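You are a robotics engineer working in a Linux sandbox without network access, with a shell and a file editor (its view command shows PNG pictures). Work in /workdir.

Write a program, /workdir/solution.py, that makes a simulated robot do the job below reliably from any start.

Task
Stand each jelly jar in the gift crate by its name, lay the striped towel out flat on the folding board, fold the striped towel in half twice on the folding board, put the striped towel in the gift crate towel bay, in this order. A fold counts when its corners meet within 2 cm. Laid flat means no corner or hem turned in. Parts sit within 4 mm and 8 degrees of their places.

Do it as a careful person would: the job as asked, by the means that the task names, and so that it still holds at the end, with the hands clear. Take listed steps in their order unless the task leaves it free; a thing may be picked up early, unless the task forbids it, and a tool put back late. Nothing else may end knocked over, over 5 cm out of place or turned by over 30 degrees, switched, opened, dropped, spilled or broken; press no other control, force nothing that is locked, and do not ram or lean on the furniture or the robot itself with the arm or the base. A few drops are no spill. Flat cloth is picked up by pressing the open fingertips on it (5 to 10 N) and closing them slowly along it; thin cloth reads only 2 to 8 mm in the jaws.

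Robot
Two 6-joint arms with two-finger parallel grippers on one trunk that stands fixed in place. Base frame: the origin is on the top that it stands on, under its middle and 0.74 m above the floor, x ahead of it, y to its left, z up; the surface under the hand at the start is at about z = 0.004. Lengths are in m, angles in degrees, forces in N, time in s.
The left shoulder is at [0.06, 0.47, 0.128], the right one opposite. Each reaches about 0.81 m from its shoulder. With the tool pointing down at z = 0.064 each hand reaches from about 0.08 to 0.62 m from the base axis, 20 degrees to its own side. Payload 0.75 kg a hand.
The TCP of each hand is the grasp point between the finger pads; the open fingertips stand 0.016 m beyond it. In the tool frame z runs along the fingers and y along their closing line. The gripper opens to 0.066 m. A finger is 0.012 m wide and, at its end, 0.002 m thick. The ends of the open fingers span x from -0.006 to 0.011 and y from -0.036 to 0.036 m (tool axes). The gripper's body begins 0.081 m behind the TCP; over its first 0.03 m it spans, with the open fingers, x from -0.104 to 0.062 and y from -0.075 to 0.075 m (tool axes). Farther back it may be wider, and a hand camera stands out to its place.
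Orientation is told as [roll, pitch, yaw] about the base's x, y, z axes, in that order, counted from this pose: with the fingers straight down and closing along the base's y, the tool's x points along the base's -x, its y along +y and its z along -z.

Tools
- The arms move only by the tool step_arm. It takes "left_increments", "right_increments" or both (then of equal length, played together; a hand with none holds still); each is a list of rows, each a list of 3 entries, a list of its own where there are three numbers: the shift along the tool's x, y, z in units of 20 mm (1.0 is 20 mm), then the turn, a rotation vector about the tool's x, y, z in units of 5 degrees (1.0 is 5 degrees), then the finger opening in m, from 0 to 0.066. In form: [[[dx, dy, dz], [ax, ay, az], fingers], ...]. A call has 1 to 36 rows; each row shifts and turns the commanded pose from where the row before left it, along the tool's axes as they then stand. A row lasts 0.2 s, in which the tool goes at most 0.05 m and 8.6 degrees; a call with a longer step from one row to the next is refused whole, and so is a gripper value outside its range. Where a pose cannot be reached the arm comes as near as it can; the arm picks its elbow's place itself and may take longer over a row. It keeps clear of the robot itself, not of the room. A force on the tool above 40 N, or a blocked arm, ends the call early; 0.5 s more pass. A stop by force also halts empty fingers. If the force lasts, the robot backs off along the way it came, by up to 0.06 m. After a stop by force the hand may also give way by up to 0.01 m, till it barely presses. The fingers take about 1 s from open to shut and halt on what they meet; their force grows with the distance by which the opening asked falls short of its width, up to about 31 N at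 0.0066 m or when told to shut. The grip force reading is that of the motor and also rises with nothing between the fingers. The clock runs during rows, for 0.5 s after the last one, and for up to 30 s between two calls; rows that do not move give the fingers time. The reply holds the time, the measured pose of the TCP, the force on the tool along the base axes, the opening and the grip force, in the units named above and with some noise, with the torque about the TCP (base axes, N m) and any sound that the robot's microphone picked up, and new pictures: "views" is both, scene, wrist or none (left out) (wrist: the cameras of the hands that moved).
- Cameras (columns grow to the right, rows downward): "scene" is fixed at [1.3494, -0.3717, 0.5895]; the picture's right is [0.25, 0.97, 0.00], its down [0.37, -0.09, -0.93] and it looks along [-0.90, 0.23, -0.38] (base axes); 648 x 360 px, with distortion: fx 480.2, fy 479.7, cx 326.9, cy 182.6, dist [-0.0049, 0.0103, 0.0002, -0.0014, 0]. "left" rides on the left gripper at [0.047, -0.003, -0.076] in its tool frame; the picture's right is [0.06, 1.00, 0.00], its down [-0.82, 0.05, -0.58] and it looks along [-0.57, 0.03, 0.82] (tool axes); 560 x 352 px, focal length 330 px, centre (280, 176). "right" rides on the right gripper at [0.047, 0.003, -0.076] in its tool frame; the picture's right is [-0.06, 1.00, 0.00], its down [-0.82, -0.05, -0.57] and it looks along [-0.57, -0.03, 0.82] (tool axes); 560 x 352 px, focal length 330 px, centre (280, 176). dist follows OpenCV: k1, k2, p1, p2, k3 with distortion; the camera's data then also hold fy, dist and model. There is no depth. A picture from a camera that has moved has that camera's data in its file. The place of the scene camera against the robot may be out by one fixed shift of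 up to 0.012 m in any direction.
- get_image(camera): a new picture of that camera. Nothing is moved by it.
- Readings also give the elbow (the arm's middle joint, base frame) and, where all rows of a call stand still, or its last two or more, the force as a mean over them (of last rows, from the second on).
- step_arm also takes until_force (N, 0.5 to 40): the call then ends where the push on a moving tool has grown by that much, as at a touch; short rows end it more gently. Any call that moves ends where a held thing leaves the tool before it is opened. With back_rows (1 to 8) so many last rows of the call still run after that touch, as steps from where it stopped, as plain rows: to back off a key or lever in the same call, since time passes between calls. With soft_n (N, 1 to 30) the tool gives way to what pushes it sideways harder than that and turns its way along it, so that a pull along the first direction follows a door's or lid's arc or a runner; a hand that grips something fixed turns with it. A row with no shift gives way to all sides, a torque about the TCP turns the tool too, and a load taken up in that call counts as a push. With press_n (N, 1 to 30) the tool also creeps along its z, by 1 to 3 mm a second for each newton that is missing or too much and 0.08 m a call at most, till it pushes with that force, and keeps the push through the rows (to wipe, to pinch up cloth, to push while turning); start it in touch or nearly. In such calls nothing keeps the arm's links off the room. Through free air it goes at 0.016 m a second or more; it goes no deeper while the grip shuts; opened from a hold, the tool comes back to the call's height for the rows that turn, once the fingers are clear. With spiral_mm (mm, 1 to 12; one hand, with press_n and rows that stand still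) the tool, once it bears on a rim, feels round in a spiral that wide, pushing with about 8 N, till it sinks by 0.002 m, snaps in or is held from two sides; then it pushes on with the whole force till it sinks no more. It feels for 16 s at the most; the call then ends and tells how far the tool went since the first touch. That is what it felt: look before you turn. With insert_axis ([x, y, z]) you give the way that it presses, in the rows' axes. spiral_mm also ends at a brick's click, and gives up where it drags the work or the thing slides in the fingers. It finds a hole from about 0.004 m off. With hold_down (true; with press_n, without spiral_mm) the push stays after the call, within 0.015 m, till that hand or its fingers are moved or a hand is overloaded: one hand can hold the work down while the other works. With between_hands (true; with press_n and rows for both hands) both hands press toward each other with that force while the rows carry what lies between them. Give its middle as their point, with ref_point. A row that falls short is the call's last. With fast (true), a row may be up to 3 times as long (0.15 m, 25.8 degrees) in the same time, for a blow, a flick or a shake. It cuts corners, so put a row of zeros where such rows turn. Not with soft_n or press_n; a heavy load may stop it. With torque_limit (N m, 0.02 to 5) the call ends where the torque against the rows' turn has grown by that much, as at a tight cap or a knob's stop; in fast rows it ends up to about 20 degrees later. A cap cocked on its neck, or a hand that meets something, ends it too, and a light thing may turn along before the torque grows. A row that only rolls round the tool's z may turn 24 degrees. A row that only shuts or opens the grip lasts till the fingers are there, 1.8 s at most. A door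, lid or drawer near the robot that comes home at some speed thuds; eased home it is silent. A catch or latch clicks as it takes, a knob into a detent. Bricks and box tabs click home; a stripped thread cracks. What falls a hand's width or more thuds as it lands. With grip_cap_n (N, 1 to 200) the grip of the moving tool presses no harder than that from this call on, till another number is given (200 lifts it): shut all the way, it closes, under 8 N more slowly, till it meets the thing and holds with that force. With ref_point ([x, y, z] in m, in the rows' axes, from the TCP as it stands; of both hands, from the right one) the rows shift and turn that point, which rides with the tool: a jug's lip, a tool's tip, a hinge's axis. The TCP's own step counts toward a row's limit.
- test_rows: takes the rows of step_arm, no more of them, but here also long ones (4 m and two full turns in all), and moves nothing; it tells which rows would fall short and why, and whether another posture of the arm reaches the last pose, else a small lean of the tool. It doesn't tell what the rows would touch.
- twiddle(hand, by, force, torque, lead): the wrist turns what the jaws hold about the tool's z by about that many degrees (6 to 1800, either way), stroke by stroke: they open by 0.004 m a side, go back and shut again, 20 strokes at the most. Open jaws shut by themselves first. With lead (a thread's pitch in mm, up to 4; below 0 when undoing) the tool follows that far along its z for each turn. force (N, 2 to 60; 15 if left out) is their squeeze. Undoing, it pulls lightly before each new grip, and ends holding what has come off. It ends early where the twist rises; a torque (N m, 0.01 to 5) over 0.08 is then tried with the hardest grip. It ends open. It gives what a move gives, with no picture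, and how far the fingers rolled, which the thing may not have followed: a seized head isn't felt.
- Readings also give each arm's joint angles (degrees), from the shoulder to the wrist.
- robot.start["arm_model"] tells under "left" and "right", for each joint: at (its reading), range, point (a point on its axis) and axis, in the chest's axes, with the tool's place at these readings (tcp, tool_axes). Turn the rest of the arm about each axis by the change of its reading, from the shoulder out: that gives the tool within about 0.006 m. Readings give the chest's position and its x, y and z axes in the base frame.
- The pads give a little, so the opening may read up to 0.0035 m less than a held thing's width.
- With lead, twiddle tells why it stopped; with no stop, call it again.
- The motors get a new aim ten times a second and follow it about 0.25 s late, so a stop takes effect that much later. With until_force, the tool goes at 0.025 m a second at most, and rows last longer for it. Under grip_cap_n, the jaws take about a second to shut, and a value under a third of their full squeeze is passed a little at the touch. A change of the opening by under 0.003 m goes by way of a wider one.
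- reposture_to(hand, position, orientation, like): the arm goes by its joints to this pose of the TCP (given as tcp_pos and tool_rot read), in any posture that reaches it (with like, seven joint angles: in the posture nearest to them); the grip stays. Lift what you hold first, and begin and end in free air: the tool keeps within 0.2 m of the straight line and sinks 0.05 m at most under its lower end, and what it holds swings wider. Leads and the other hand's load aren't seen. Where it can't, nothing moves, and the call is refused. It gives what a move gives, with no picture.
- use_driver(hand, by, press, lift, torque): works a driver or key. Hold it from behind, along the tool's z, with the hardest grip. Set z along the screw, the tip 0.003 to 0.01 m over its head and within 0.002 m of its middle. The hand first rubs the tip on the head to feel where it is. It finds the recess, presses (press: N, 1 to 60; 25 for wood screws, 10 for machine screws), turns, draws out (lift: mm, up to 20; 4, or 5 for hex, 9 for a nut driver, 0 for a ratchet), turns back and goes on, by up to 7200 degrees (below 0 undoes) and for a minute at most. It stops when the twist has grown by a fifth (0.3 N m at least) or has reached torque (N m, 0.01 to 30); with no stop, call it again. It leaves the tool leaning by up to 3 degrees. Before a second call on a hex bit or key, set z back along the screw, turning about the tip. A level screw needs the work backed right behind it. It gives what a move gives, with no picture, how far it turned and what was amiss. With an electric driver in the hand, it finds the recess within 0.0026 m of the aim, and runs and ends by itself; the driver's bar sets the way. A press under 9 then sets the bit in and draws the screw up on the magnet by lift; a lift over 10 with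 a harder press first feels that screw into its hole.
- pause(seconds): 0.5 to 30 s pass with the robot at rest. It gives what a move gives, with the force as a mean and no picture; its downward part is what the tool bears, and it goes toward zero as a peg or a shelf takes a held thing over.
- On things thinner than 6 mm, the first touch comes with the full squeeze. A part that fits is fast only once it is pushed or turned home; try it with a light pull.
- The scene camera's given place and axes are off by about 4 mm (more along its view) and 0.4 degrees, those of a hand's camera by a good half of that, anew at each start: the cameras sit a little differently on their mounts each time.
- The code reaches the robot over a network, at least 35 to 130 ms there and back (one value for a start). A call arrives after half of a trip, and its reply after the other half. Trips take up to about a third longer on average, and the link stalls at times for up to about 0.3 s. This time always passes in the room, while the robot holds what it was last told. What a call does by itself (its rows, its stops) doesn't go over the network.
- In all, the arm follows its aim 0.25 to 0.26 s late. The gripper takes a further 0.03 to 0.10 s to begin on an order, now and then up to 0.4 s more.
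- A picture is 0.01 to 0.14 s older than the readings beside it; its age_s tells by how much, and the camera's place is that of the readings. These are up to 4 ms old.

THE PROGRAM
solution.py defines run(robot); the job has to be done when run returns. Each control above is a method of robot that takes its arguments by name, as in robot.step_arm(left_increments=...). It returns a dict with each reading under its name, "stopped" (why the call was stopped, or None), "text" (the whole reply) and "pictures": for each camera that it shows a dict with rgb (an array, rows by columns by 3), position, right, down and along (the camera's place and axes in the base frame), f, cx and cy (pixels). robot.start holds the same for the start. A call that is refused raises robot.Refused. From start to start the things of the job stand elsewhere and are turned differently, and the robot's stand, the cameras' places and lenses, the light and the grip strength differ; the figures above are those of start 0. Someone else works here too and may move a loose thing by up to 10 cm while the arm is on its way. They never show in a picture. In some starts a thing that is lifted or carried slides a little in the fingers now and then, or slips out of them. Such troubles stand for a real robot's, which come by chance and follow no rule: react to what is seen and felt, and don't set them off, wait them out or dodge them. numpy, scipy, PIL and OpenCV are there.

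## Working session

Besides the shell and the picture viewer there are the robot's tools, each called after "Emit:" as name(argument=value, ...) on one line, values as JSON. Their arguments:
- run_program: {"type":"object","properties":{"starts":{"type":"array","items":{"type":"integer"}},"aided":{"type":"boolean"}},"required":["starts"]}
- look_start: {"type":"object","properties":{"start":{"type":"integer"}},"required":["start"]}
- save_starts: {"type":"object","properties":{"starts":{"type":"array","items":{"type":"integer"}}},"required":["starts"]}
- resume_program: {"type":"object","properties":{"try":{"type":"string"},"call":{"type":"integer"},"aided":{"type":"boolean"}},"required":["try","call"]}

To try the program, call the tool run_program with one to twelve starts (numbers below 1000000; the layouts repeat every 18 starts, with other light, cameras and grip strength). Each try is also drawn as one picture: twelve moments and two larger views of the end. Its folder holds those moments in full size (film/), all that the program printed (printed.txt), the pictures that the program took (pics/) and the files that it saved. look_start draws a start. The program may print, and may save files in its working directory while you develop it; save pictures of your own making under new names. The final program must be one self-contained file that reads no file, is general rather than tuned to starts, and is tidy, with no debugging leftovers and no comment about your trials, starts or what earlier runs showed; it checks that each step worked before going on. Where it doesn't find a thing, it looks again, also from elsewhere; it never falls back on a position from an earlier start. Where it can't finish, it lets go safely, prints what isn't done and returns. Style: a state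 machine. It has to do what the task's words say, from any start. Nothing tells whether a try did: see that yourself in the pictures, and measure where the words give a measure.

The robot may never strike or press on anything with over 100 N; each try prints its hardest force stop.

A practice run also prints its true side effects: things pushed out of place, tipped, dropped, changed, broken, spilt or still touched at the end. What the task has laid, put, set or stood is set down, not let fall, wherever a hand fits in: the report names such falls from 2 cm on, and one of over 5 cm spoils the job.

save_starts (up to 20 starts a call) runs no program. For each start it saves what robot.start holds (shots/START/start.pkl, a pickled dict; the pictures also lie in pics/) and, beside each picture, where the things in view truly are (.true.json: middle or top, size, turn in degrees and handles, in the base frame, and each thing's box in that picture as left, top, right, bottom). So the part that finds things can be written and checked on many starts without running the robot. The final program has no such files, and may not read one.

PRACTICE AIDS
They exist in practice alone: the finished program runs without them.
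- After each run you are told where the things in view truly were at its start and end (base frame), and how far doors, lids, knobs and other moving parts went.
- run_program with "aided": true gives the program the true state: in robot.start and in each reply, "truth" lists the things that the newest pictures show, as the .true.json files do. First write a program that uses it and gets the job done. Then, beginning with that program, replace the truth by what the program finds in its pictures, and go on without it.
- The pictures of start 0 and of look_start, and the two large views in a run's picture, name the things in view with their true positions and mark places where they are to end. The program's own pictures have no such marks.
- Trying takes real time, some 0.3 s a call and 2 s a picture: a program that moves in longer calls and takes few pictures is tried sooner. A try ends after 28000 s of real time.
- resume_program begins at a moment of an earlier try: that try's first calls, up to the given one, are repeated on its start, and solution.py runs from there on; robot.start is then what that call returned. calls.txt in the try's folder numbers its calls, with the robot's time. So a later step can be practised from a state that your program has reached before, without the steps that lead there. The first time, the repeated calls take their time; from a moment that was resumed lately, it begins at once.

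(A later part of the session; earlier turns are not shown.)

```bash
cd /workdir/dev; cat parts/70_fold.py parts/40_outline.py e8.py common.py debug.py build.py
```

```text
# ---------------------------------------------------------------- folding the towel and putting it away

class Folder:
    """Folds the towel by lifting it along its middle line and laying both halves down together."""

    SPAN = 0.135            # from the towel's middle to each hand in the first fold
    OPENING = 0.06
    SENSE, LEAN = 1, 0  # DBG
    INSET, PRESS = 0.028, None  # DBG

    def __init__(self, cloth):
        self.cloth, self.rig, self.board = cloth, cloth.rig, cloth.board

    @staticmethod
    def route(end, way, depth, slack=0.05):
        """Places for a pinch that lays what hangs `depth` below it toward `way`, and draws it on by `slack`."""
        steps = [(depth + slack, depth + 0.04), (depth + 0.7 * slack, depth + 0.008),
                 (0.75 * depth + 0.35 * slack, 0.75 * depth), (0.05, 0.038), (0.022, 0.016), (0.0, 0.013)]
        return [at_height(end - back * way, z) for back, z in steps]

    def lay(self, routes, way, lean=0):
        """Take the pinches down their routes and let go. Tells whether they held to the end."""
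        rig, arms = self.rig, list(routes)
        tilt = np.cross(UP, at_height(way, 0)) * lean
        poses = {arm: [Pose(at, spin(share * tilt) @ arm.goal.axes) for at, share in zip(route, (0, 0.1, 0.4, 1, 1, 1))]
                 for arm, route in routes.items()}
        rig.move({arm: poses[arm][:1] for arm in arms}, speed=0.1)
        rig.settle(arms, 0.003, 2)
        rig.look(); dbg('UP', pairs(rig))  # DBG
        rig.move({arm: poses[arm][1:] for arm in arms}, speed=0.1)
        rig.settle(arms, 0.003, 1)
        rig.look(arms[-1]); dbg('DOWN', pairs(rig))  # DBG
        return all(map(self.cloth.holds, arms))

    def let_go(self, arms, way):
        """Open away from the laid cloth, so that the ridge that was in the fingers can fall over."""
        def outward(arm):
            return arm.goal.axes[:, 1] * np.sign(arm.goal.axes[:2, 1] @ way)

        self.rig.move({arm: [Goal(arm.goal.at + 0.012 * np.where(outward(arm)[2] < -0.1, -1, 1) * outward(arm), None, 0.028)]
                       for arm in arms}, least_rows=3, rest=2)
        self.rig.move({arm: [Goal(arm.goal.at - 0.04 * arm.goal.axes[:, 2] + at_height(0.005 * way, 0))] for arm in arms}, speed=0.08)

    def iron(self, ends, yaws, way):
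        """Press the fold flat, outward from where the fingertips left it."""
        rig, arms = self.rig, list(ends)
        axes = {arm: arm.level(at_height(ends[arm] + 0.015 * way, 0.04), yaws[arm], 30).axes for arm in arms}
        self.cloth.come_down({arm: Pose(at_height(ends[arm] - 0.007 * way, 0.04), axes[arm]) for arm in arms}, 0.002)
        rig.look(arms[-1]); dbg('LOOSE', pairs(rig))  # DBG
        rig.move({arm: [Goal(at_height(ends[arm] + 0.012 * way, 0.011))] for arm in arms}, speed=0.03)
        rig.move({arm: [Goal()] for arm in arms}, least_rows=3, press_n=3)
        rig.look(arms[-1]); dbg('IRONED', pairs(rig))  # DBG
        self.cloth.lift_off(arms)

    def finish(self, routes, way, lean=0):
        arms = list(routes)
        yaws = {arm: yaw_and_lean(arm.goal.axes)[0] for arm in arms}
        if not self.lay(routes, way, lean):
            self.cloth.put_down(arms)
            return False
        ends = {arm: arm.pose.at[:2] for arm in arms}
        self.let_go(arms, way)
        self.iron(ends, yaws, way)
        return True

    def fold_lengthwise(self, box):
        """With both hands, along the stripes. Tells whether the hands held."""
        cloth, arms = self.cloth, self.rig.arms
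        way, depth = self.SENSE * box.across, (TOWEL[0] - self.OPENING) / 2
        middle = np.array([max(box.frame.centre[0] + 0.01, 0.3) if self.SENSE > 0 else 0.205, box.frame.centre[1]])
        routes = {arm: self.route(middle + arm.side * (self.SPAN - 0.003) * box.along, way, depth) for arm in arms}
        tops = {arm: at_height(routes[arm][0][:2] + (box.frame.centre - middle + (depth + 0.01) * way), depth + 0.04) for arm in arms}
        if not cloth.pinch({arm: Grip(box.frame.place([0, arm.side * self.SPAN]), -arm.side * box.along,
                                      opening=self.OPENING, route=[tops[arm], *routes[arm]]) for arm in arms}):
            cloth.put_down(arms)
            return False
        dbg('WIDTHS', [arm.width for arm in arms])  # DBG
        self.rig.move({arm: [Goal(tops[arm])] for arm in arms}, speed=0.1)
        return self.finish(routes, way, self.LEAN)

    def fold_across(self, box):
        """With the right hand, across the stripes, so that the fold ends near the left hand."""
        cloth, right = self.cloth, self.rig.right
        way, depth = box.along, (TOWEL[1] - self.OPENING) / 2
        route = self.route(np.array([0.25, min(self.board.centre[1] + 0.15, 0.02)]), way, depth)
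        if not cloth.pinch({right: Grip(box.frame.centre, box.across, opening=self.OPENING)}):
            cloth.put_down([right])
            return False
        dbg('WIDTHS', right.width)  # DBG
        self.rig.go(right, Goal(at_height(box.frame.centre - 0.02 * way, depth + 0.04)), speed=0.1)
        return self.finish({right: route}, way)

    def stow(self, box, crate):
        """With the left hand, by the last fold, and laid down in the bay the same side up."""
        cloth, left = self.cloth, self.rig.left
        way, depth = toward(crate.yaw), TOWEL[1] / 2 - self.INSET - self.OPENING / 2
        route = self.route(crate.place(BAY) + (0.106 - self.INSET) * way, way, depth, 0.025)
        spot = box.frame.place([0, box.size[1] / 2 - self.INSET])
        if not cloth.pinch({left: Grip(spot, box.across, opening=self.OPENING)}):
            cloth.put_down([left])
            return False
        dbg('WIDTHS', left.width)  # DBG
        high, inward = depth + 0.09, box.frame.yaw
        cloth.carry({left: [(*spot, 0.09, inward), (*(spot + 0.02 * box.along), high, inward)]}, 0.1)
        self.rig.look(); dbg('LIFTED', pairs(self.rig))  # DBG
        cloth.carry({left: [(*(route[0][:2] + 0.02 * way), high, crate.yaw - 90)]}, 0.1)
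        if not self.lay({left: route}, way):
            return False
        if self.PRESS:
            self.rig.go(left, Goal(), least_rows=4, press_n=self.PRESS)
            self.rig.go(left, Goal(opening=0.055), least_rows=8, rest=1, press_n=self.PRESS)
        else:
            self.rig.go(left, Goal(left.goal.at + at_height(0.008 * way, 0), None, 0.05), least_rows=5, rest=2)
        self.rig.look(left)  # DBG
        cloth.lift_off([left])
        return True
# ---------------------------------------------------------------- seeing the towel

# A point of the outline that sticks out. `flaw` tells in degrees how far it is from a true corner of the
# towel, which is square and has one edge, the long one, along the stripes.
Tip = namedtuple("Tip", "at inward angle flaw long_edge")


def finger_mask(views):
    """The pixels that the open fingers cover: those that are dark in all these views of one hand."""
    dark = np.max([view.rgb.max(axis=2) for view in views], axis=0) < 95
    return cv2.dilate(cv2.morphologyEx(np.uint8(dark), cv2.MORPH_OPEN, disc(2)), disc(5)) > 0


def biggest_part(mask, counted):
    """The connected part of a mask that has the most counted cells, without holes."""
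    parts, count = ndimage.label(mask)
    if not count:
        return np.zeros(mask.shape, bool)
    return ndimage.binary_fill_holes(parts == 1 + np.bincount(parts[counted], minlength=2)[1:].argmax())


def stripes_in(rgb, where):
    """Heading of the stripes in a raster, and how well they agree on it (0 to 1)."""
    whiteness = ndimage.gaussian_filter(np.minimum((rgb[..., 0] + 4) / (rgb[..., 2] + 4), 1), 1.0)
    along_rows, along_columns = (slope[where] for slope in np.gradient(whiteness))
    slopes = (along_rows + 1j * along_columns) ** 2
    return np.degrees(np.angle(slopes.sum())) / 2 + 90, abs(slopes.sum()) / max(abs(slopes).sum(), 1e-9)


class Hanging:
    """The towel as the scene camera sees it hang from the hands, on the upright plane (y, z) through them."""

    def __init__(self, view, hands):
        middle = np.mean(hands, axis=0)
        grid = Grid((middle[1], middle[2] / 2 + 0.02), (0.2, middle[2] / 2), 0.002)
        points = np.insert(grid.points(), 0, middle[0], axis=-1)
        self.rgb = view.colours(view.project(points))
        red, green, blue = np.moveaxis(ndimage.gaussian_filter(self.rgb, (1, 1, 0)), -1, 0)
        before_pole = abs(unit((points - view.at)[..., :2]) @ [view.at[1], -view.at[0]]) < 0.022
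        blue = (blue > np.where(before_pole, 1.9, 1.15) * red + 6) & (blue > green)
        joined = cv2.morphologyEx(np.uint8(blue), cv2.MORPH_CLOSE, disc(7)) > 0
        self.mask = joined & biggest_part(cv2.dilate(np.uint8(joined), disc(13)), blue)
        y, z = grid.place(np.argwhere(self.mask)).T
        self.length = middle[2] - z.min(initial=middle[2]) + 0.012         # with the white hem
        self.sag = middle[2] - z[abs(y - middle[1]) < 0.015].max(initial=0.0)
        self.stripes = wrap(stripes_in(self.rgb, cv2.erode(np.uint8(self.mask), disc(5)) > 0)[0], 180)


class Outline:
    """The towel as seen from above, from one or more views. Where views overlap, the first counts."""

    def __init__(self, views, centre, half=0.35, z=BOARD_TOP + 0.002, cell=0.001):
        self.grid = Grid(centre, half, cell)
        self.rgb = np.zeros(self.grid.shape + (3,), np.float32)
        self.seen = np.zeros(self.grid.shape, bool)
        for view in views:
            pixels = view.project(at_height(self.grid.points(), z)).astype(np.float32)
            free = np.pad(np.ones(np.subtract(view.rgb.shape[:2], 4), np.uint8), 2)
            if view.arm:
                free[view.arm.fingers] = 0
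            new = (cv2.remap(free, pixels, None, cv2.INTER_NEAREST) > 0) & ~self.seen
            self.rgb[new] = view.colours(pixels)[new]
            self.seen |= new
        red, green, blue = np.moveaxis(self.rgb + 4, -1, 0)
        self.blue = self.seen & (blue > 1.25 * red) & (blue > 1.05 * green) & (blue > 35)
        self.blue = cv2.morphologyEx(np.uint8(self.blue), cv2.MORPH_OPEN, disc(1)) > 0
        from_blue = ndimage.distance_transform_edt(~self.blue) * cell
        table = (from_blue > 0.01) & (from_blue < 0.04) & is_table(self.rgb)
        palest_table = np.percentile((blue / red)[table], 98) if table.sum() > 50 else 0.0
        white = self.seen & (blue > max(0.76, palest_table + 0.05) * red) & (blue > 70)
        cloth = np.uint8(self.blue | (white & (from_blue < 0.01)))
        cloth = cv2.morphologyEx(cloth, cv2.MORPH_CLOSE, disc(round(0.003 / cell)))
        self.mask = biggest_part(cloth, self.blue)
        self.area = self.mask.sum() * cell ** 2
        self.points = self.grid.place(np.argwhere(self.mask))
        self.hidden = ndimage.distance_transform_edt(self.seen) * cell     # distance to what is not seen

    def border(self):
        """The outline's points in order, and whether each is a true edge rather than the end of the view."""
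        contours, _ = cv2.findContours(np.uint8(self.mask), cv2.RETR_EXTERNAL, cv2.CHAIN_APPROX_NONE)
        index = max(contours, key=len)[:, 0, ::-1]
        return self.grid.place(index), self.hidden[tuple(index.T)] > 0.004

    def stripes(self, point, radius):
        near = length(self.grid.points() - point) < radius
        return stripes_in(self.rgb, near & (cv2.erode(np.uint8(self.mask), disc(4)) > 0))

    def tips(self, radius=0.025):
        """The corners of the outline, best first."""
        if self.area < 0.001:
            return []
        points, true_edge = self.border()
        kernel = disc(round(radius / self.grid.cell)).astype(np.float32)
        cover = cv2.filter2D(np.float32(self.mask | ~self.seen), -1, kernel / kernel.sum())
        angles = 360 * self.grid.read(cover, points)
        sharpest = ndimage.minimum_filter1d(angles, round(1.6 * radius / self.grid.cell), mode="wrap")
        tips = []
        for i in sorted(np.flatnonzero((angles == sharpest) & (angles < 155) & true_edge), key=angles.__getitem__):
            if all(length(points[i] - tip.at) > 0.02 for tip in tips):
                tips.append(self.tip(np.roll(points, -i, axis=0)))
        return sorted(tips, key=lambda tip: tip.flaw)

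    def tip(self, points):
        """The tip at the first of the outline's points, from the straight lines of its two edges."""
        middles, ways, bends = [], [], []
        for side in (points[:60], points[:-61:-1]):
            away = np.maximum.accumulate(length(side - points[0]))
            edge = side[(away > 0.006) & (away < 0.036)] if away[-1] > 0.012 else side
            way, across = np.linalg.svd(edge - edge.mean(axis=0), full_matrices=False)[2]
            middles.append(edge.mean(axis=0))
            ways.append(way * np.sign(way @ (middles[-1] - points[0])))
            bends.append(np.std(edge @ across))
        angle = abs(wrap(heading(ways[0]) - heading(ways[1])))
        at = middles[0] + ways[0] * np.linalg.lstsq(np.transpose([ways[0], -ways[1]]), middles[1] - middles[0])[0][0]
        blunt = length(at - points[0])
        at = at if blunt < 0.006 else points[0]
        inward = unit(unit(middles[0] - at) + unit(middles[1] - at))
        stripes, clear = self.stripes(at + 0.02 * inward, 0.028)
        askew = [abs(wrap(heading(way) - stripes, 180)) for way in ways]
        flaw = 0.7 * abs(angle - 90) + min(askew) + 60 * (1 - clear) + 5000 * sum(bends) + 1000 * min(blunt, 0.01)
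        return Tip(at, inward, angle, flaw, ways[int(np.argmin(askew))])
exec(open('/workdir/dev/common.py').read())
def note(rig,name,o):
    b=Rectangle(o); dbg('RESULT',name,pairs(rig),'| size',b.size,'gaps',b.gaps.round(3),'yaw %.1f'%b.frame.yaw,b.frame.centre); return b
@harness
def run(robot):
    rig=Rig(robot); board=survey(rig); L,R=rig.arms; cloth=Cloth(rig,board); S=Spreader(cloth); F=Folder(cloth)
    k=START//18+START%18
    F.SENSE,F.LEAN=((1,0),(-1,30))[k%2]; F.INSET=(0.028,0.052)[k//2%2]; F.PRESS=(None,4)[k%3==0]
    dbg('VARIANT',F.SENSE,F.INSET,F.PRESS)
    crate=Frame(np.array(robot.truth['gift crate']['centre'][:2]),robot.truth['gift crate']['yaw']-90)
    likely=board.place([0.05,-0.29])
    def clear():
        if L.goal.at[1]<0.35: rig.park(L)
    while robot.t<400:
        clear(); o=cloth.find(likely); likely=board.centre
        box=S.handle(o)
        if not box: continue
        print('flat at',robot.t); note(rig,'flat',o)
        if not F.fold_lengthwise(box): continue
        clear(); box=note(rig,'fold1',cloth.overview(board.place([-0.03,0.01])))
        if box.size[0]>0.16 or box.size[1]<0.33 or not F.fold_across(box): continue
        box=note(rig,'fold2',cloth.overview(np.array([0.25,min(board.centre[1]+0.09,-0.04)]),distance=0.34))
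        if box.size[0]>0.16 or box.size[1]>0.22: continue
        rig.park(R)
        if not F.stow(box,crate): continue
        bay=crate.place(BAY); note(rig,'stow',cloth.overview(bay,L,0.34,(-90,)))
        cloth.drag({L:bay+[-0.02,0]},{L:bay+[-0.045,0]}); note(rig,'dragged',cloth.overview(bay,L,0.34,(-90,)))
        print(pairs(rig)); break
    rig.park(L,R)
import os
START=int(os.getcwd().split('start')[-1].split('_')[0]) if 'start' in os.getcwd() else -1
def survey(rig):
    scene=rig.look(); board=find_board(scene); views=[scene]
    L,R=rig.left,rig.right
    rig.park(L,R)
    for arm,plan in((L,[(-105,0,.35,.1),(-75,15,.35,0),(-60,0,.42,.1)]),(R,[(-15,-25,.35,0),(90,15,.35,-.05),(150,-35,.35,-.05)])):
        for yaw,lean,dist,dy in plan:
            rig.travel(arm,arm.viewpoint(at_height(board.place([0,dy]),BOARD_TOP),yaw,lean,dist)); views.append(rig.look(arm))
        if arm is L: rig.park(arm)
        arm.fingers=finger_mask(views[-3:])
    board,n=calibrate(rig,views,board)
    dbg('board',board,n)
    return board
def true_corners(rig):
    return np.array(rig.robot.truth['striped towel']['own_corners'])
def restore(rig,name):
    import glob,re
    r,s=name.split('_'); d=glob.glob('/workdir/runs/%03d_*start%s'%(int(r),s))[0]
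    if os.path.exists(d+'/state.pkl'): st=_pickle.load(open(d+'/state.pkl','rb'))
    else:
        D=_pickle.load(open(d+'/dump.pkl','rb')); V=D['views']
        class W: pass
        def w(v): x=W(); x.rgb=cv2.imdecode(v['png'],1); return x
        m=re.search(r'board Frame\(centre=array\(\[(.*),(.*)\]\), yaw=np.float64\((.*?)\)',open(d+'/dbg.txt').read())
        st=dict(errors=V[-1]['errors'],fingers={n:finger_mask([w(v) for v in V if v['cam']==n][:3]) for n in('left','right')},board=([float(m[1]),float(m[2])],float(m[3])))
    for a in rig.arms:
        a.errors=st['errors'][a.name]; a.fingers=st['fingers'][a.name]; a.goal=a.pose; a.opening=SHUT if a.width<0.02 else a.width
    _pickle.dump(st,open('state.pkl','wb'))
    return Frame(np.array(st['board'][0]),st['board'][1])
def pairs(rig):
    t=rig.robot.truth.get('striped towel')
    if not t: return ''
    C=true_corners(rig); d=lambda a,b:'%d-%d %s'%(a,b,((C[a]-C[b])*1e3).round().astype(int).tolist())
    return ' '.join(d(a,b) for a,b in((0,1),(3,2),(0,3),(1,2)))+' spread %.0f open %.2f top %.0f c0 %s'%(1e3*max(length(a-b) for a in C for b in C),t['lies_open'],1e3*t['top_z'],C[0].tolist())
def st(a): p=a.pose; return 'tilt %.2f z %.1f Fz %.1f Tx %.2f xy %s w %.1f'%(np.degrees(np.arcsin(p.axes[2,1])),p.at[2]*1e3,a.force[2],a.twist,p.at[:2].round(4),a.width*1e3)
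def TRUE(rig,f):
    t=rig.robot.truth.get(f+' jelly jar'); return t and (t['centre'],t['tilt'],t['foot_top_z'])
import pickle as _pickle, time as _time, traceback as _tb, sys as _sys
np.set_printoptions(precision=4,suppress=True,linewidth=200)
_F=open('dbg.txt','w')
def dbg(*a):
    _F.write(' '.join(str(x) for x in a)+'\n'); _F.flush()
class Spy:
    def __init__(s,robot):
        s._r=robot; s.start=robot.start; s.Refused=robot.Refused; s.n=0; s.t=0; s.truth={}; s.log=[]; s.views=[]; s._take(robot.start)
    def _take(s,r):
        for t in r.get('truth',[]) or []: s.truth[t['name']]=t
        s.t=r.get('time',s.t)
    def __getattr__(s,name):
        f=getattr(s._r,name)
        def g(**kw):
            r=f(**kw); s.n+=1; s._take(r); s.last=r
            fr=_sys._getframe(1); names=[]
            while fr and len(names)<3:
                if fr.f_code.co_name not in('move','go','look','<dictcomp>','<genexpr>','_look'): names.append(fr.f_code.co_name)
                fr=fr.f_back
            s.where='<'.join(names)
            if name=='get_image':
                t=s.truth.get('striped towel',{}) if r.get('truth') else {}
                dbg('#%d t%.0f PIC%d'%(s.n,s.t,len(s.views)),kw['camera'],s.where,t.get('own_corners',''),t.get('lies_open',''),t.get('top_z',''))
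            else:
                hs=[h for h in('left','right') if h+'_increments' in kw or kw.get('hand')==h]
                dbg('#%d t%.0f'%(s.n,s.t),s.where,{k:v for k,v in kw.items() if 'incr' not in k and k!='views'} or '',*['%s%d %s %s F%s w%s'%(h[0].upper(),len(kw.get(h+'_increments',[])),r[h+'_tcp_pos'],r[h+'_tool_rot'],r[h+'_ft_force'],r[h+'_grip_width']) for h in hs],r['stopped'] or '',*[l for l in r['text'].split('\n') if not l.startswith(('time','left_','right_','chest','left joints','right joints')) and l!=r['stopped']])
            s.log.append({k:v for k,v in r.items() if k not in('pictures','text')})
            return r
        return g
_look0=Rig.look
def _look(self,arm=None,*a,**k):
    v=_look0(self,arm,*a,**k); r=self.robot
    r.views.append(dict(n=r.n,t=r.t,where=r.where,cam=arm.name if arm else 'scene',png=cv2.imencode('.png',v.rgb)[1],view={k:(tuple(x) if k=='told' else x) for k,x in v.__dict__.items() if k not in('rgb','arm') and not k.startswith('_')},
        truth={t['name']:t for t in r.last.get('truth',[]) or []},poses={x.name:(*x.pose,x.width) for x in self.arms},errors={x.name:x.errors for x in self.arms}))
    return v
Rig.look=_look
def harness(fn):
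    def run(robot):
        s=Spy(robot); t0=_time.time()
        try: fn(s)
        except Exception as e:
            dbg(_tb.format_exc()); print('EXC',repr(e))
        finally:
            dbg('real time',round(_time.time()-t0))
            _pickle.dump(dict(views=s.views,log=s.log,start={k:v for k,v in robot.start.items() if k!='pictures'}),open('dump.pkl','wb'))
    return run
def draw(o,name,pts=(),tips=True):
    im=np.uint8(o.rgb[...,::-1]).copy()
    cs,_=cv2.findContours(np.uint8(o.mask),cv2.RETR_EXTERNAL,cv2.CHAIN_APPROX_NONE); cv2.drawContours(im,cs,-1,(0,255,0),1)
    px=lambda p:tuple(int(round(x)) for x in o.grid.index(p)[::-1])
    for t in (o.tips() if tips else []):
        cv2.line(im,px(t.at),px(t.at+0.025*t.inward),(0,0,255),2); cv2.line(im,px(t.at),px(t.at+0.03*t.long_edge),(0,255,255),2); cv2.putText(im,'%d'%t.flaw,px(t.at-0.02*t.inward),0,0.6,(255,0,255),2)
    for p in pts: cv2.circle(im,px(np.asarray(p)),5,(0,255,255),2)
    cv2.imwrite('o_%s.png'%name,im)
"""build.py [exp]: concatenates parts into solution.py; with an experiment file it adds the debug wrapper."""
import glob,sys,os
D=os.path.dirname(os.path.abspath(__file__))
def core(): return "\n\n".join(open(f).read() for f in sorted(glob.glob(D+'/parts/*.py')))
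if __name__=='__main__':
    s=core(); open(D+'/core.py','w').write(s)
    if len(sys.argv)>1 and sys.argv[1]!='final':
        s+="\n\n"+open(D+'/debug.py').read()+"\n\n"+open(D+'/'+sys.argv[1]).read()
    if sys.argv[1:]==['final']: s=''.join(l for l in s.splitlines(True) if '# DBG' not in l)
    if len(sys.argv)>1:
        compile(s,'solution.py','exec'); open(D+'/../solution.py','w').write(s); print(len(s.splitlines()),'lines')
```

```bash
cd /workdir/dev; cat parts/30_board.py parts/33_crate.py parts/36_jars.py e6.py
```

```text
# ---------------------------------------------------------------- the board, and calibration on it

def find_board(view):
    """Rough place of the board: the brown rectangle with table around it. None if it is not seen."""
    grid = Grid((0.25, 0.0), (0.45, 0.8), 0.005)
    above = view.from_above(grid, BOARD_TOP)
    brown = is_board(above).astype(np.float32)
    patch = Grid((0, 0), 0.3, grid.cell).points()
    best = (0.45, None)
    for yaw in range(-45, 46, 3):
        beyond = (abs(Frame(np.zeros(2), yaw).local(patch)) - BOARD_HALF).max(axis=-1)
        inside, rim = beyond < 0, (beyond > 0) & (beyond < 0.03)
        score = cv2.filter2D(brown, -1, np.float32(inside / inside.sum() - 0.5 * rim / rim.sum()),
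                             borderType=cv2.BORDER_CONSTANT)
        if score.max() > best[0]:
            best = (score.max(), Frame(grid.place(np.unravel_index(score.argmax(), score.shape)), yaw))
    return best[1]


def board_edge_points(view, board, search):
    """Where brown turns to yellow within `search` pixels of the board's edges.

    Gives the sight of each such point, the edge that it belongs to and that edge's height: an edge
    that faces the camera shows its foot.
    """
    corners = board.corners(BOARD_HALF)
    steps = np.arange(-search - 5, search + 5.1, 0.5)
    pixels, edges, heights = [np.zeros((0, 2))], [], []
    for edge in range(4):
        start, end = corners[edge], corners[(edge + 1) % 4]
        along = unit(end - start)
        outward = np.array([along[1], -along[0]])
        beyond = (view.at[:2] - start) @ outward
        if view.arm and beyond > 0.55 * view.at[2]:
            continue        # seen this flatly, the edge may be hidden by what stands beside the board
        z = 0.0 if beyond > 0 else BOARD_TOP
        line = start + np.linspace(0.03, 0.97, 40)[:, None] * (end - start)
        here, ahead, outside = (view.project(at_height(line + 0.001 * d, z)) for d in (0, along, outward))
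        across = unit(ahead - here)[:, ::-1] * [1, -1]
        across *= np.sign((across * (outside - here)).sum(axis=1))[:, None]
        tracks = here[:, None] + steps[:, None] * across[:, None]
        colours = np.mean([view.colours(tracks + k * unit(ahead - here)[:, None]) for k in (-1, 0, 1)], axis=0)
        brown, yellow = (ndimage.minimum_filter1d(test(colours), 4, axis=1) for test in (is_board, is_table))
        greenness = colours[..., 1] / (colours[..., 0] + 1)
        for i, crossing in enumerate(brown[:, :-16] & yellow[:, 16:]):
            found = np.flatnonzero(crossing)
            if len(found) == 0 or np.ptp(found) > 16:
                continue
            first = int(np.median(found))
            ramp = greenness[i, first:first + 17]
            share = np.clip((ramp - ramp[:3].mean()) / max(ramp[-3:].mean() - ramp[:3].mean(), 1e-3), 0, 1)
            pixels.append([here[i] + (steps[first] + 0.5 * ((1 - share).sum() - 0.5)) * across[i]])
            edges.append(edge)
            heights.append(z)
    return view.sights(np.concatenate(pixels)), np.array(edges, int), np.array(heights)


def calibrate(rig, views, board):
    """Fit the arms' and cameras' errors and the board's place to the board's edges in the views.

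    Returns the board and, for each view, the number of edge points that agree with the fit.
    """
    arm_spread = [1.5, 0.7, 0.7, 3.0, 2.0, 3.0] + [0.25] * 3 + [0.002] * 3
    spread = np.array(2 * arm_spread + [0.5] * 3 + [0.008] * 3 + [0.03, 0.03, 3.0])
    part = {rig.left: slice(0, 12), rig.right: slice(12, 24), None: slice(24, 30)}

    def board_of(x):
        return Frame(board.centre + x[30:32], board.yaw + x[32])

    def misses(x, view, points):
        sights, edges, heights = points
        at, axes = rig.camera(view, x[part[view.arm]])
        corners = board_of(x).corners(BOARD_HALF)
        start, end = (np.column_stack([corners[k % 4], heights]) - at for k in (edges, edges + 1))
        normal = np.cross(start, end) @ axes
        return view.focal[0] * (normal * sights).sum(axis=1) / length(normal[:, :2])

    x = np.zeros(33)
    for search, tolerance in ((60, 6.0), (20, 2.0), (6, 1.0)):
        found = [board_edge_points(view, board_of(x), search if view.arm else min(search, 15)) for view in views]

        def residuals(scaled):
            pixels = np.concatenate([misses(scaled * spread, *pair) for pair in zip(views, found)]) / tolerance
            return np.concatenate([0.35 * np.sign(pixels) * np.sqrt(np.log1p(pixels ** 2)), scaled])

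        x = least_squares(residuals, x / spread, max_nfev=12).x * spread
        for view in views:
            view.at, view.axes = rig.camera(view, x[part[view.arm]])
    for arm in rig.arms:
        goal = arm.as_read(arm.goal)
        arm.errors = x[part[arm]]
        arm.goal = arm.offset_by(goal, arm.inverse(goal), arm.errors[:6])
    rig.scene_errors = x[part[None]]
    return board_of(x), [int((abs(misses(x, *pair)) < 2).sum()) for pair in zip(views, found)]
# ---------------------------------------------------------------- seeing the jars and the crate

JAR_HEIGHT, JAR_RADIUS, LID_RADIUS = 0.064, 0.022, 0.0205       # the lid's coloured disc
CRATE_HALF = np.array([0.13, 0.148])
CRATE_FLOOR, HOLE_PLATE, HOLE_RADIUS = 0.006, 0.037, 0.0235
HOLES = np.array([[x, 0.1145] for x in (-0.093, -0.031, 0.031, 0.093)])        # in the crate's frame
LABELS = HOLES - [0, 0.0415]
BAY = np.array([0.0, -0.048])
HUES = {"cherry": (355, 17), "peach": (36, 10), "grape": (290, 45), "mint": (110, 35)}      # middle and spread

Circle = namedtuple("Circle", "at radius support")


def around(raster, radius):
    """The mean of a raster over a disc round each cell."""
    kernel = disc(round(radius)).astype(np.float32)
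    return cv2.filter2D(np.float32(raster), -1, kernel / kernel.sum())


def shifted(raster, cells):
    """The raster as read so many (rows, columns) farther on."""
    return cv2.warpAffine(np.float32(raster), np.array([[1, 0, -cells[1]], [0, 1, -cells[0]]], float), raster.shape[1::-1])


def on_ring(raster, radius):
    """Twelve readings of a raster on a ring round each cell."""
    return np.array([shifted(raster, radius * toward(angle)) for angle in range(0, 360, 30)])


def tint(rgb, flavour):
    """How strongly each cell has this flavour's colour, from 0 to 1."""
    hue, saturation, brightness = hsv(rgb)
    middle, spread = HUES[flavour]
    return saturation * (abs(wrap(hue - middle)) < spread) * (brightness > 0.15)


def lid_score(above, flavour, cell):
    """Near 1 at the middle of a disc that is evenly of this flavour's colour and has white lettering on it."""
    plain = cv2.morphologyEx(above, cv2.MORPH_OPEN, disc(round(0.004 / cell)))
    inside, outside = on_ring(plain, 0.015 / cell), on_ring(plain, 0.026 / cell)
    own = np.median(inside, axis=0)
    uneven = np.sort(length(inside - own), axis=0)[-2]
    contrast = np.sort(length(outside - own), axis=0)[3]
    lettering = around((above - plain)[..., 2], 0.012 / cell) / np.maximum(255 - own[..., 2], 1)
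    return (np.clip(tint(own, flavour) / 0.15 - 2.6, 0, 1) * np.minimum(lettering / 0.07, 1)
            * contrast / (contrast + 2 * uneven + 5))


def hole_score(above, cell):
    """Near 1 at the middle of a dark disc that has light wood all round it."""
    brightness = around(above.mean(axis=-1), 0.002 / cell) + 1
    wood = np.sort(on_ring(brightness * is_wood(above), 0.028 / cell), axis=0)[3]
    inside = np.sort(on_ring(brightness, 0.018 / cell), axis=0)[-4:].mean(axis=0)
    return np.clip(1 - inside / (wood + 1), 0, 1) * (wood > 70)


def fit_circle(view, centre, radius, level):
    """The level circle near this one at which `level` of the colours rises most steeply outward."""
    ways = toward(np.arange(0, 360, 4)).T
    circle = np.array([*centre[:2], radius])
    for search in (0.006, 0.003, 0.0015):
        radii = circle[2] + np.arange(-search, search, 0.0001)
        pixels = view.project(at_height(circle[:2] + ways[:, None] * radii[:, None], centre[2]))
        slopes = ndimage.gaussian_filter1d(level(view.colours(pixels)), 3, axis=1, order=1, mode="nearest")
        edge = ways @ circle[:2] + radii[slopes.argmax(axis=1)]
        fit = least_squares(lambda x: np.append(ways @ x[:2] + x[2] - edge, x[2] - radius), circle, loss="cauchy",
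                            f_scale=search / 8, x_scale=0.001)
        circle = fit.x
    pixel = length(view.at - centre) / view.focal[0]
    return Circle(np.array([*circle[:2], centre[2]]), circle[2], np.mean(abs(fit.fun) < 0.0003 + 0.5 * pixel))


def find_lid(view, flavour, near, within):
    """This flavour's lid within some distance of a point, at that point's height. None if it is not seen."""
    grid = Grid(near, within + 0.03, 0.002)
    above = view.from_above(grid, near[2])
    score = lid_score(above, flavour, grid.cell)
    steep = unit(view.at - at_height(grid.points(), near[2]))[..., 2] > 0.55
    score *= steep & (length(grid.points() - near[:2]) < within)
    if score.max() < 0.4:
        return None
    centre = at_height(grid.place(np.unravel_index(score.argmax(), score.shape)), near[2])
    colours = above[length(grid.points() - centre[:2]) < 0.016]
    own = np.median(colours[colours[:, 2] <= np.median(colours[:, 2])], axis=0)
    lid = fit_circle(view, centre, LID_RADIUS, lambda rgb: np.log(40 + length(rgb - own)))
    return lid if lid.support > 0.45 and abs(lid.radius / LID_RADIUS - 1) < 0.2 else None


def find_hole(view, near):
    """The crate's hole within a centimetre or two of this place. None if it is not seen."""
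    grid = Grid(near, 0.05, 0.001)
    score = hole_score(view.from_above(grid, HOLE_PLATE), grid.cell) * (length(grid.points() - near[:2]) < 0.02)
    centre = at_height(grid.place(np.unravel_index(score.argmax(), score.shape)), HOLE_PLATE)
    hole = fit_circle(view, centre, HOLE_RADIUS, lambda rgb: np.log(20 + rgb.mean(axis=-1)))
    return hole if hole.support > 0.45 and abs(hole.radius / HOLE_RADIUS - 1) < 0.15 and score.max() > 0.1 else None


def find_crate(view, near, within):
    """The crate by its row of holes, empty or not, and their labels. Gives how well they fit, and its frame."""
    grid = Grid(near, within + 0.13, 0.0025)
    plate, lids = view.from_above(grid, HOLE_PLATE), view.from_above(grid, CRATE_FLOOR + JAR_HEIGHT)
    slots = np.max([hole_score(plate, grid.cell)] + [lid_score(lids, flavour, grid.cell) for flavour in HUES], axis=0)
    labels = around(np.any([tint(plate, flavour) > 0.35 for flavour in HUES if flavour != "peach"], axis=0), 3)
    best = (0.0, None)
    for yaw in range(0, 360, 2):
        offsets = Frame(np.zeros(2), yaw).place(np.array([HOLES, LABELS]) - HOLES.mean(axis=0)) / grid.cell
        holes = np.mean([np.sqrt(shifted(slots, offset)) for offset in offsets[0]], axis=0)
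        total = holes * (1 + sum(shifted(labels, offset) for offset in offsets[1])) / 3
        if total.max() > best[0]:
            middle = grid.place(np.unravel_index(total.argmax(), total.shape))
            best = (total.max(), Frame(Frame(middle, yaw).place(-HOLES.mean(axis=0)), wrap(yaw)))
    return best


def read_labels(view, crate):
    """The number of each flavour's hole, by the colours of the labels."""
    patch = Grid((0, 0), (0.005, 0.013), 0.001).points()
    colours = [view.colours(view.project(at_height(crate.place(label + patch), HOLE_PLATE))) for label in LABELS]
    fits = [[tint(colour, flavour).mean() for colour in colours] for flavour in HUES]
    return dict(zip(HUES, linear_sum_assignment(fits, maximize=True)[1]))
# ---------------------------------------------------------------- standing the jars in the crate

class Jars:
    """Takes each jar by its lid and stands it in the hole with its name."""

    GRIP_DEPTH = 0.020          # of the fingertips under the top of the lid
    CARRY_HEIGHT = 0.082        # of a jar's foot, clear of the other jars
    OPENING = 0.062
    # Outlines of the open fingers and of the gripper's body, from the fingertips in tool axes.
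    FINGERS = np.array([[x, y, -0.01] for x in (-0.008, 0.012) for y in (-0.04, -0.03, 0.03, 0.04)])
    BODY = np.array([[x, y, z] for x in np.linspace(-0.104, 0.062, 9) for y in np.linspace(-0.075, 0.075, 7)
                     for z in (-0.097, -0.127)])

    def __init__(self, rig, board):
        self.rig, self.board = rig, board
        self.crate, self.holes = None, {}       # the crate's frame; flavour -> number of its hole
        self.places = {}                        # flavour -> top of the lid, as last seen
        self.foot = None                        # of the held jar, from the fingertips in tool axes

    def clearance(self, arm, pose, flavour):
        """How much room the open hand has in this pose, at its tightest."""
        fingers, body = ((pose.at + points @ pose.axes.T)[:, :2] for points in (self.FINGERS, self.BODY))
        gaps = [length(fingers - at[:2]).min() - JAR_RADIUS for other, at in self.places.items() if other != flavour]
        gaps += [(abs(self.crate.local(fingers)) - CRATE_HALF).max(axis=1).min()]
        return min(*gaps, length(body).min() - 0.022, length(body - arm.shoulder[:2]).min() - 0.06)

    def grasps(self, flavour):
        """The (arm, pose) pairs that can take a jar, best first: upright, with the left hand, with room to spare."""
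        at = self.places[flavour] - self.GRIP_DEPTH * UP
        choices = []
        for arm in self.rig.arms:
            for roll in range(-160, 161, 10):
                for lean in (0, 15, -15, 30, -30, 45):
                    pose = Pose(at, tool_axes(arm.bearing(at) + roll, lean))
                    room = self.clearance(arm, pose, flavour)
                    if room > 0 and arm.reaches(pose) and arm.reaches(Pose(at + 0.085 * UP, pose.axes)):
                        direct = arm is self.rig.left and lean == 0
                        cost = abs(arm.roll(at, yaw_and_lean(pose.axes)[0]) - 45 * arm.side) / 400 + abs(lean) / 60
                        choices.append((cost - 100 * min(room, 0.012) - direct, arm, pose))
        return [choice[1:] for choice in sorted(choices, key=lambda choice: choice[0])]

    def see_lid(self, view, flavour, near, within):
        """The top of a lid, as far from the camera as its size tells. None if it is not seen."""
        lid = find_lid(view, flavour, near, within)
        return lid and view.at + (lid.at - view.at) * LID_RADIUS / lid.radius

    def pick(self, flavour, arm, pose):
        """Close in on the jar under the camera's eye, grip it and lift it. Tells whether it is in the hand."""
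        rig, top = self.rig, self.places[flavour]
        for back in (0.075, 0.032):
            goal = Goal(top - self.GRIP_DEPTH * UP - back * pose.axes[:, 2], pose.axes, self.OPENING)
            rig.travel(arm, goal[:2], self.OPENING) if back > 0.05 else rig.go(arm, goal, speed=0.1)
            rig.settle([arm], 0.002, 1 if back > 0.05 else 2)
            seen = self.see_lid(rig.look(arm), flavour, top, 0.04)
            dbg('LID', flavour, seen, TRUE(rig, flavour))
            if seen is None or length(seen - top) > (0.02 if back > 0.05 else 0.008):
                self.places.pop(flavour)
                return False
            top = self.places[flavour] = seen
        if length((arm.pose.at + back * pose.axes[:, 2] - top)[:2]) > 0.0025:
            rig.go(arm, Goal(top - self.GRIP_DEPTH * UP - back * pose.axes[:, 2]))
            rig.settle([arm], 0.002, 1)
        if not rig.go(arm, Goal(top - self.GRIP_DEPTH * UP), speed=0.04, until_force=14):
            rig.settle([arm], 0.002, 1)
            rig.go(arm, Goal(opening=SHUT), rest=2)
        self.foot = (top - JAR_HEIGHT * UP - arm.pose.at) @ arm.pose.axes
        self.stem = UP @ arm.pose.axes
        if self.holds(arm):
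            self.carry(arm, at_height(top, self.CARRY_HEIGHT), speed=0.1)
        if not self.holds(arm):
            self.let_go(arm)
        self.places.pop(flavour)
        return self.holds(arm)

    @staticmethod
    def holds(arm):
        return arm.opening == SHUT and abs(arm.width - 2 * JAR_RADIUS) < 0.006

    def holding(self, arm, foot, yaw=None):
        """The pose in which the held jar stands upright with its foot at this place."""
        axes = arm.goal.axes if yaw is None else turn(2, yaw - yaw_and_lean(arm.goal.axes)[0]) @ arm.goal.axes
        axes = spin(np.degrees(np.cross(axes @ self.stem, UP))) @ axes
        return Pose(foot - axes @ self.foot, axes)

    def carry(self, arm, foot, yaw=None, **options):
        return self.rig.go(arm, self.holding(arm, foot, yaw), **options)

    def foot_at(self, arm):
        return arm.pose.at + arm.pose.axes @ self.foot

    def look_at_held(self, arm, flavour):
        """Correct the held jar's place in the hand from a new picture. Returns the picture, or None without a jar."""
        view = self.rig.look(arm)
        stem = JAR_HEIGHT * arm.pose.axes @ self.stem
        top = self.see_lid(view, flavour, self.foot_at(arm) + stem, 0.02)
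        dbg('HELD', flavour, top is not None and top - stem, self.foot_at(arm), TRUE(self.rig, flavour))
        if top is not None:
            self.foot = (top - stem - arm.pose.at) @ arm.pose.axes
        return view if self.holds(arm) else None

    def let_go(self, arm):
        self.rig.go(arm, Goal(opening=self.OPENING - 0.004), rest=1)
        self.rig.go(arm, Goal(arm.goal.at - 0.035 * arm.goal.axes[:, 2]),
                    Goal(at_height(arm.goal.at - 0.035 * arm.goal.axes[:, 2], 0.125)), speed=0.12)

    def way_round(self, arm, end):
        """Places for the jar's foot on the way to `end`, in an arc that keeps away from the shoulder."""
        start, middle = self.foot_at(arm)[:2] - arm.shoulder[:2], arm.shoulder[:2]
        angle, reach = wrap(heading(end[:2] - middle) - heading(start)), length(end[:2] - middle)
        return [at_height(middle + (length(start) + share * (reach - length(start))) * toward(heading(start) + share * angle),
                          self.CARRY_HEIGHT) for share in (0.33, 0.67, 1.0)]

    def bring(self, arm, end, yaw):
        """Carry the held jar round to above a place, turning the hand to this yaw on the way."""
        first = arm.roll(arm.goal.at, yaw_and_lean(arm.goal.axes)[0])
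        rolls = np.linspace(first, arm.roll(end, yaw), 4)[1:]
        self.rig.go(arm, *(self.holding(arm, foot, arm.bearing(foot) + roll)
                           for foot, roll in zip(self.way_round(arm, end), rolls)), speed=0.2)
        return self.holds(arm)

    def set_aside(self, flavour, arm):
        """Stand the held jar on the board, where the left hand can take it upright."""
        at = at_height(self.board.place([-0.07, 0.16]), BOARD_TOP)
        if self.bring(arm, at, arm.bearing(at)):
            self.look_at_held(arm, flavour)
            self.carry(arm, at + 0.012 * UP, speed=0.1)
            self.rig.settle([arm], 0.002, 1)
            self.carry(arm, at - 0.003 * UP, speed=0.025, until_force=8)
            self.places[flavour] = at + JAR_HEIGHT * UP
        self.let_go(arm)

    def insert(self, flavour):
        """Stand the jar that the left hand holds in its hole. Tells whether it went down to the floor."""
        rig, arm = self.rig, self.rig.left
        place = HOLES[self.holes[flavour]]
        if not self.bring(arm, self.crate.place(place + [-0.004, -0.068]), self.crate.yaw):
            return False
        rig.settle([arm], 0.003, 1)
        view = self.look_at_held(arm, flavour)
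        hole = view and find_hole(view, self.crate.place(place))
        dbg('HOLE', hole, self.crate.place(place))
        if not hole:
            return False
        self.carry(arm, at_height(hole.at, self.CARRY_HEIGHT), speed=0.15)
        self.carry(arm, hole.at + 0.009 * UP, speed=0.1)
        rig.settle([arm], 0.0007, 3)
        self.look_at_held(arm, flavour)
        self.carry(arm, at_height(hole.at, CRATE_FLOOR - 0.002), speed=0.025, until_force=10)
        dbg('DOWN', self.foot_at(arm))
        if self.foot_at(arm)[2] > CRATE_FLOOR + 0.006:
            rig.go(arm, Goal(), least_rows=4, press_n=10, spiral_mm=5, insert_axis=(-UP @ arm.aim.axes).tolist())
        self.look_at_held(arm, flavour)
        return self.foot_at(arm)[2] < CRATE_FLOOR + 0.006
exec(open('/workdir/dev/common.py').read())
PRESS=3 if START%2 else None
ACROSS=START%3!=0
def TRUE(rig,f):
    t=rig.robot.truth.get(f+' jelly jar'); return t and (t['centre'],t['tilt'],t['foot_top_z'])
def pairs(rig):
    C=true_corners(rig); return 'pairs 0-1 %.3f 2-3 %.3f | 0-3 %.3f 1-2 %.3f'%tuple(length(C[a]-C[b]) for a,b in((0,1),(2,3),(0,3),(1,2)))
def fold1(cloth,box,short,zend,peak=0.095):
    rig=cloth.rig; L,R=rig.arms
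    tips=cloth.take({L:(box.tips[3],edge_grip(-box.along)),R:(box.tips[0],edge_grip(box.along))})
    if not tips: return False
    ways={}
    for a,k in((L,2),(R,1)):
        s=a.goal.at[:2]; e=box.tips[k].at-short*box.across-a.side*cloth.GATHERED*box.along
        ways[a]=[(*(s+u*(e-s)),z,box.frame.yaw) for u,z in((0.1,0.05),(0.3,peak*0.9),(0.5,peak),(0.7,peak*0.8),(0.9,zend+0.015),(1,zend))]
    cloth.carry({a:w[:3] for a,w in ways.items()},0.12); rig.look(); rig.look(R)
    cloth.carry({a:w[3:] for a,w in ways.items()},0.12); rig.settle([L,R],0.003,1); rig.look(); rig.look(R)
    cloth.release([L,R]); rig.look(R); rig.park(L)
    return True
def fold2(cloth,box,short,zend,peak=0.13):
    rig=cloth.rig; L,R=rig.arms; way=box.along
    s=box.frame.centre-way*(box.size[1]/2-0.014); e=box.frame.centre+way*(box.size[1]/2-short)
    if not cloth.pinch({R:Grip(s,way,np.zeros(2),0.062)}): cloth.put_down([R]); return False
    rig.look(R); h=heading(way)
    P=[cloth.held(R,[*(s+u*(e-s)),z],h) for u,z in((0.1,0.05),(0.3,peak*0.9),(0.5,peak),(0.7,peak*0.8),(0.9,zend+0.02),(1,zend))]
    rig.go(R,*P[:3],speed=0.12); rig.look()
    rig.go(R,*P[3:],speed=0.12); rig.look(); rig.look(R)
    cloth.release([R]); return True
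def stow(cloth,o,bay):
    rig=cloth.rig; L,R=rig.arms; lo,hi=np.percentile(o.points,[1,99],axis=0); rig.park(R)
    if not cloth.pinch({L:Grip(np.array([lo[0]+0.02,(lo[1]+hi[1])/2+0.01]),toward(-90),np.zeros(2),0.066)}): cloth.put_down([L]); return False
    x,y=L.goal.at[:2]; cloth.carry({L:[(x+0.02,y,0.08,-90),(x+0.03,y,0.17,-90)]},0.1); rig.look(); rig.look(L)
    cloth.carry({L:[(*bay,0.17,-45),(bay[0],bay[1]+0.07,0.15,0),(bay[0],bay[1]+0.065,0.11,0),(bay[0],bay[1]+0.02,0.06,0),(bay[0],bay[1]-0.025,0.02,0)]},0.1); rig.look()
    cloth.release([L]); cloth.overview(bay,L,0.35,(0,)); return True
def towel(robot,rig,board):
    L,R=rig.arms; cloth=Cloth(rig,board); sp=Spreader(cloth)
    for it in range(8):
        if robot.t>330: return
        if it: rig.look()
        at=np.array(robot.truth['striped towel']['centre'][:2])
        o=cloth.overview(at,distance=0.35,yaws=(0,45,-45,90)) if board.local(at)[1]<-0.17 else cloth.overview(board.place([0,0])*0.5+at*0.5)
        if sp.handle(o): print('FLAT after',it); break
        if L.goal.at[1]<0.35: rig.park(L)
    else: return
    box=Rectangle(o); dbg('FLAT',pairs(rig),true_corners(rig),box.corners)
    if not fold1(cloth,box,0.03,(0.015,0.03)[START//2%2]): return
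    o=cloth.overview(board.place([0.03,0])); print('fold1',pairs(rig)); box=Rectangle(o); dbg('FOLD1',pairs(rig),box.size)
    if not fold2(cloth,box,0.03,0.025): return
    o=cloth.overview(board.place([0.03,0.03])); print('fold2',pairs(rig)); dbg('FOLD2',pairs(rig))
    stow(cloth,o,np.array(robot.truth['gift crate towel bay']['top'][:2])); dbg('STOW',pairs(rig))
def jars(robot,rig,board):
    L,R=rig.arms; J=Jars(rig,board); T=robot.truth
    for arm,t,yaws in((R,(0.08,-0.1),(90,)),(L,(0.33,0.3),(0,)),(L,(0.12,0.25),(-90,-45)),(L,(0.1,0.05),(-90,))):
        rig.travel(arm,arm.vantage(at_height(t,0.05),0.42,yaws),OPEN); rig.look(arm)
        if arm is R: rig.park(R)
    J.crate=Frame(np.array(T['gift crate']['centre'][:2]),T['gift crate']['yaw']-90); J.holes=dict(zip(HUES,range(4)))
    rig.travel(L,L.vantage(at_height(J.crate.place([0,0.1]),0.04),0.3,(0,))); rig.look(L)
    for f in HUES:
        for attempt in range(3):
            rig.look()
            for g in HUES:
                c=T[g+' jelly jar']['centre']
                if c[2]<0.035: J.places[g]=at_height(c,0.064)
            if c[2] and T[f+' jelly jar']['centre'][2]>0.035: J.places[f]=at_height(T[f+' jelly jar']['centre'],0.068)
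            G=J.grasps(f)
            if not G: dbg('NOGRASP',f); break
            arm,pose=G[0]; y,l=yaw_and_lean(pose.axes); dbg('GRASP',f,arm.name,y,l,J.clearance(arm,pose,f))
            rig.go(arm,Goal(at_height(arm.goal.at,max(arm.goal.at[2],0.14))))
            if not J.pick(f,arm,pose): continue
            if arm is R or length(l)>1:
                J.set_aside(f,arm)
                if arm is R: rig.park(R)
                continue
            ok=J.insert(f); dbg('INSERT',f,ok)
            if not ok and J.holds(L): J.carry(L,at_height(J.foot_at(L),J.CARRY_HEIGHT)); J.set_aside(f,L); continue
            J.let_go(L); v=rig.look(L); dbg('DONE',f,J.see_lid(v,f,at_height(J.crate.place(HOLES[J.holes[f]]),0.07),0.02),TRUE(rig,f)); break
    rig.park(L); rig.look()
@harness
def run(robot):
    rig=Rig(robot); board=survey(rig)
    for f in(towel,jars):
        try: f(robot,rig,board)
        except Exception as e: dbg(_tb.format_exc()); print('EXC',f.__name__,repr(e))
        rig.move({a:[Goal(opening=OPEN)] for a in rig.arms},rest=2); rig.park(*rig.arms)
```

```bash
cd /workdir; ls runs | tr '\n' ' '; echo; ls runs/018*; ls runs/019* | head -20; grep -h 'RESULT\|WIDTHS\|real time' runs/01[3-9]*/dbg.txt | cut -c1-230 | head -60
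```

```text
002_start1 003_start0 004_start0 005_start1 005_start2 005_start24 005_start3 007_start1 007_start14 007_start17 007_start2 007_start4 007_start8 008_start1 008_start14 008_start17 008_start2 008_start4 008_start8 009_start0 009_start1 009_start10 009_start12 009_start2 009_start3 009_start4 009_start5 009_start6 009_start7 009_start8 009_start9 010_start2 011_start0 011_start1 011_start2 011_start3 011_start4 011_start5 011_start6 011_start7 012_start0 012_start1 012_start10 012_start14 012_start16 012_start2 012_start3 012_start4 012_start5 012_start6 012_start7 012_start9 013_start16 014_start16 015_start16 016_start16 017_start16 018_start16 019_start16 020_start0 020_start1 020_start11 020_start12 020_start13 020_start2 020_start3 020_start4 020_start5 020_start6 020_start7 020_start9 
calls.txt
dbg.txt
dump.pkl
film
film.png
pics
printed.txt
solution.py
state.pkl
calls.txt
dbg.txt
dump.pkl
film
film.png
pics
printed.txt
solution.py
state.pkl
real time 15
real time 311
real time 83
real time 92
real time 371
real time 384
real time 1231
```

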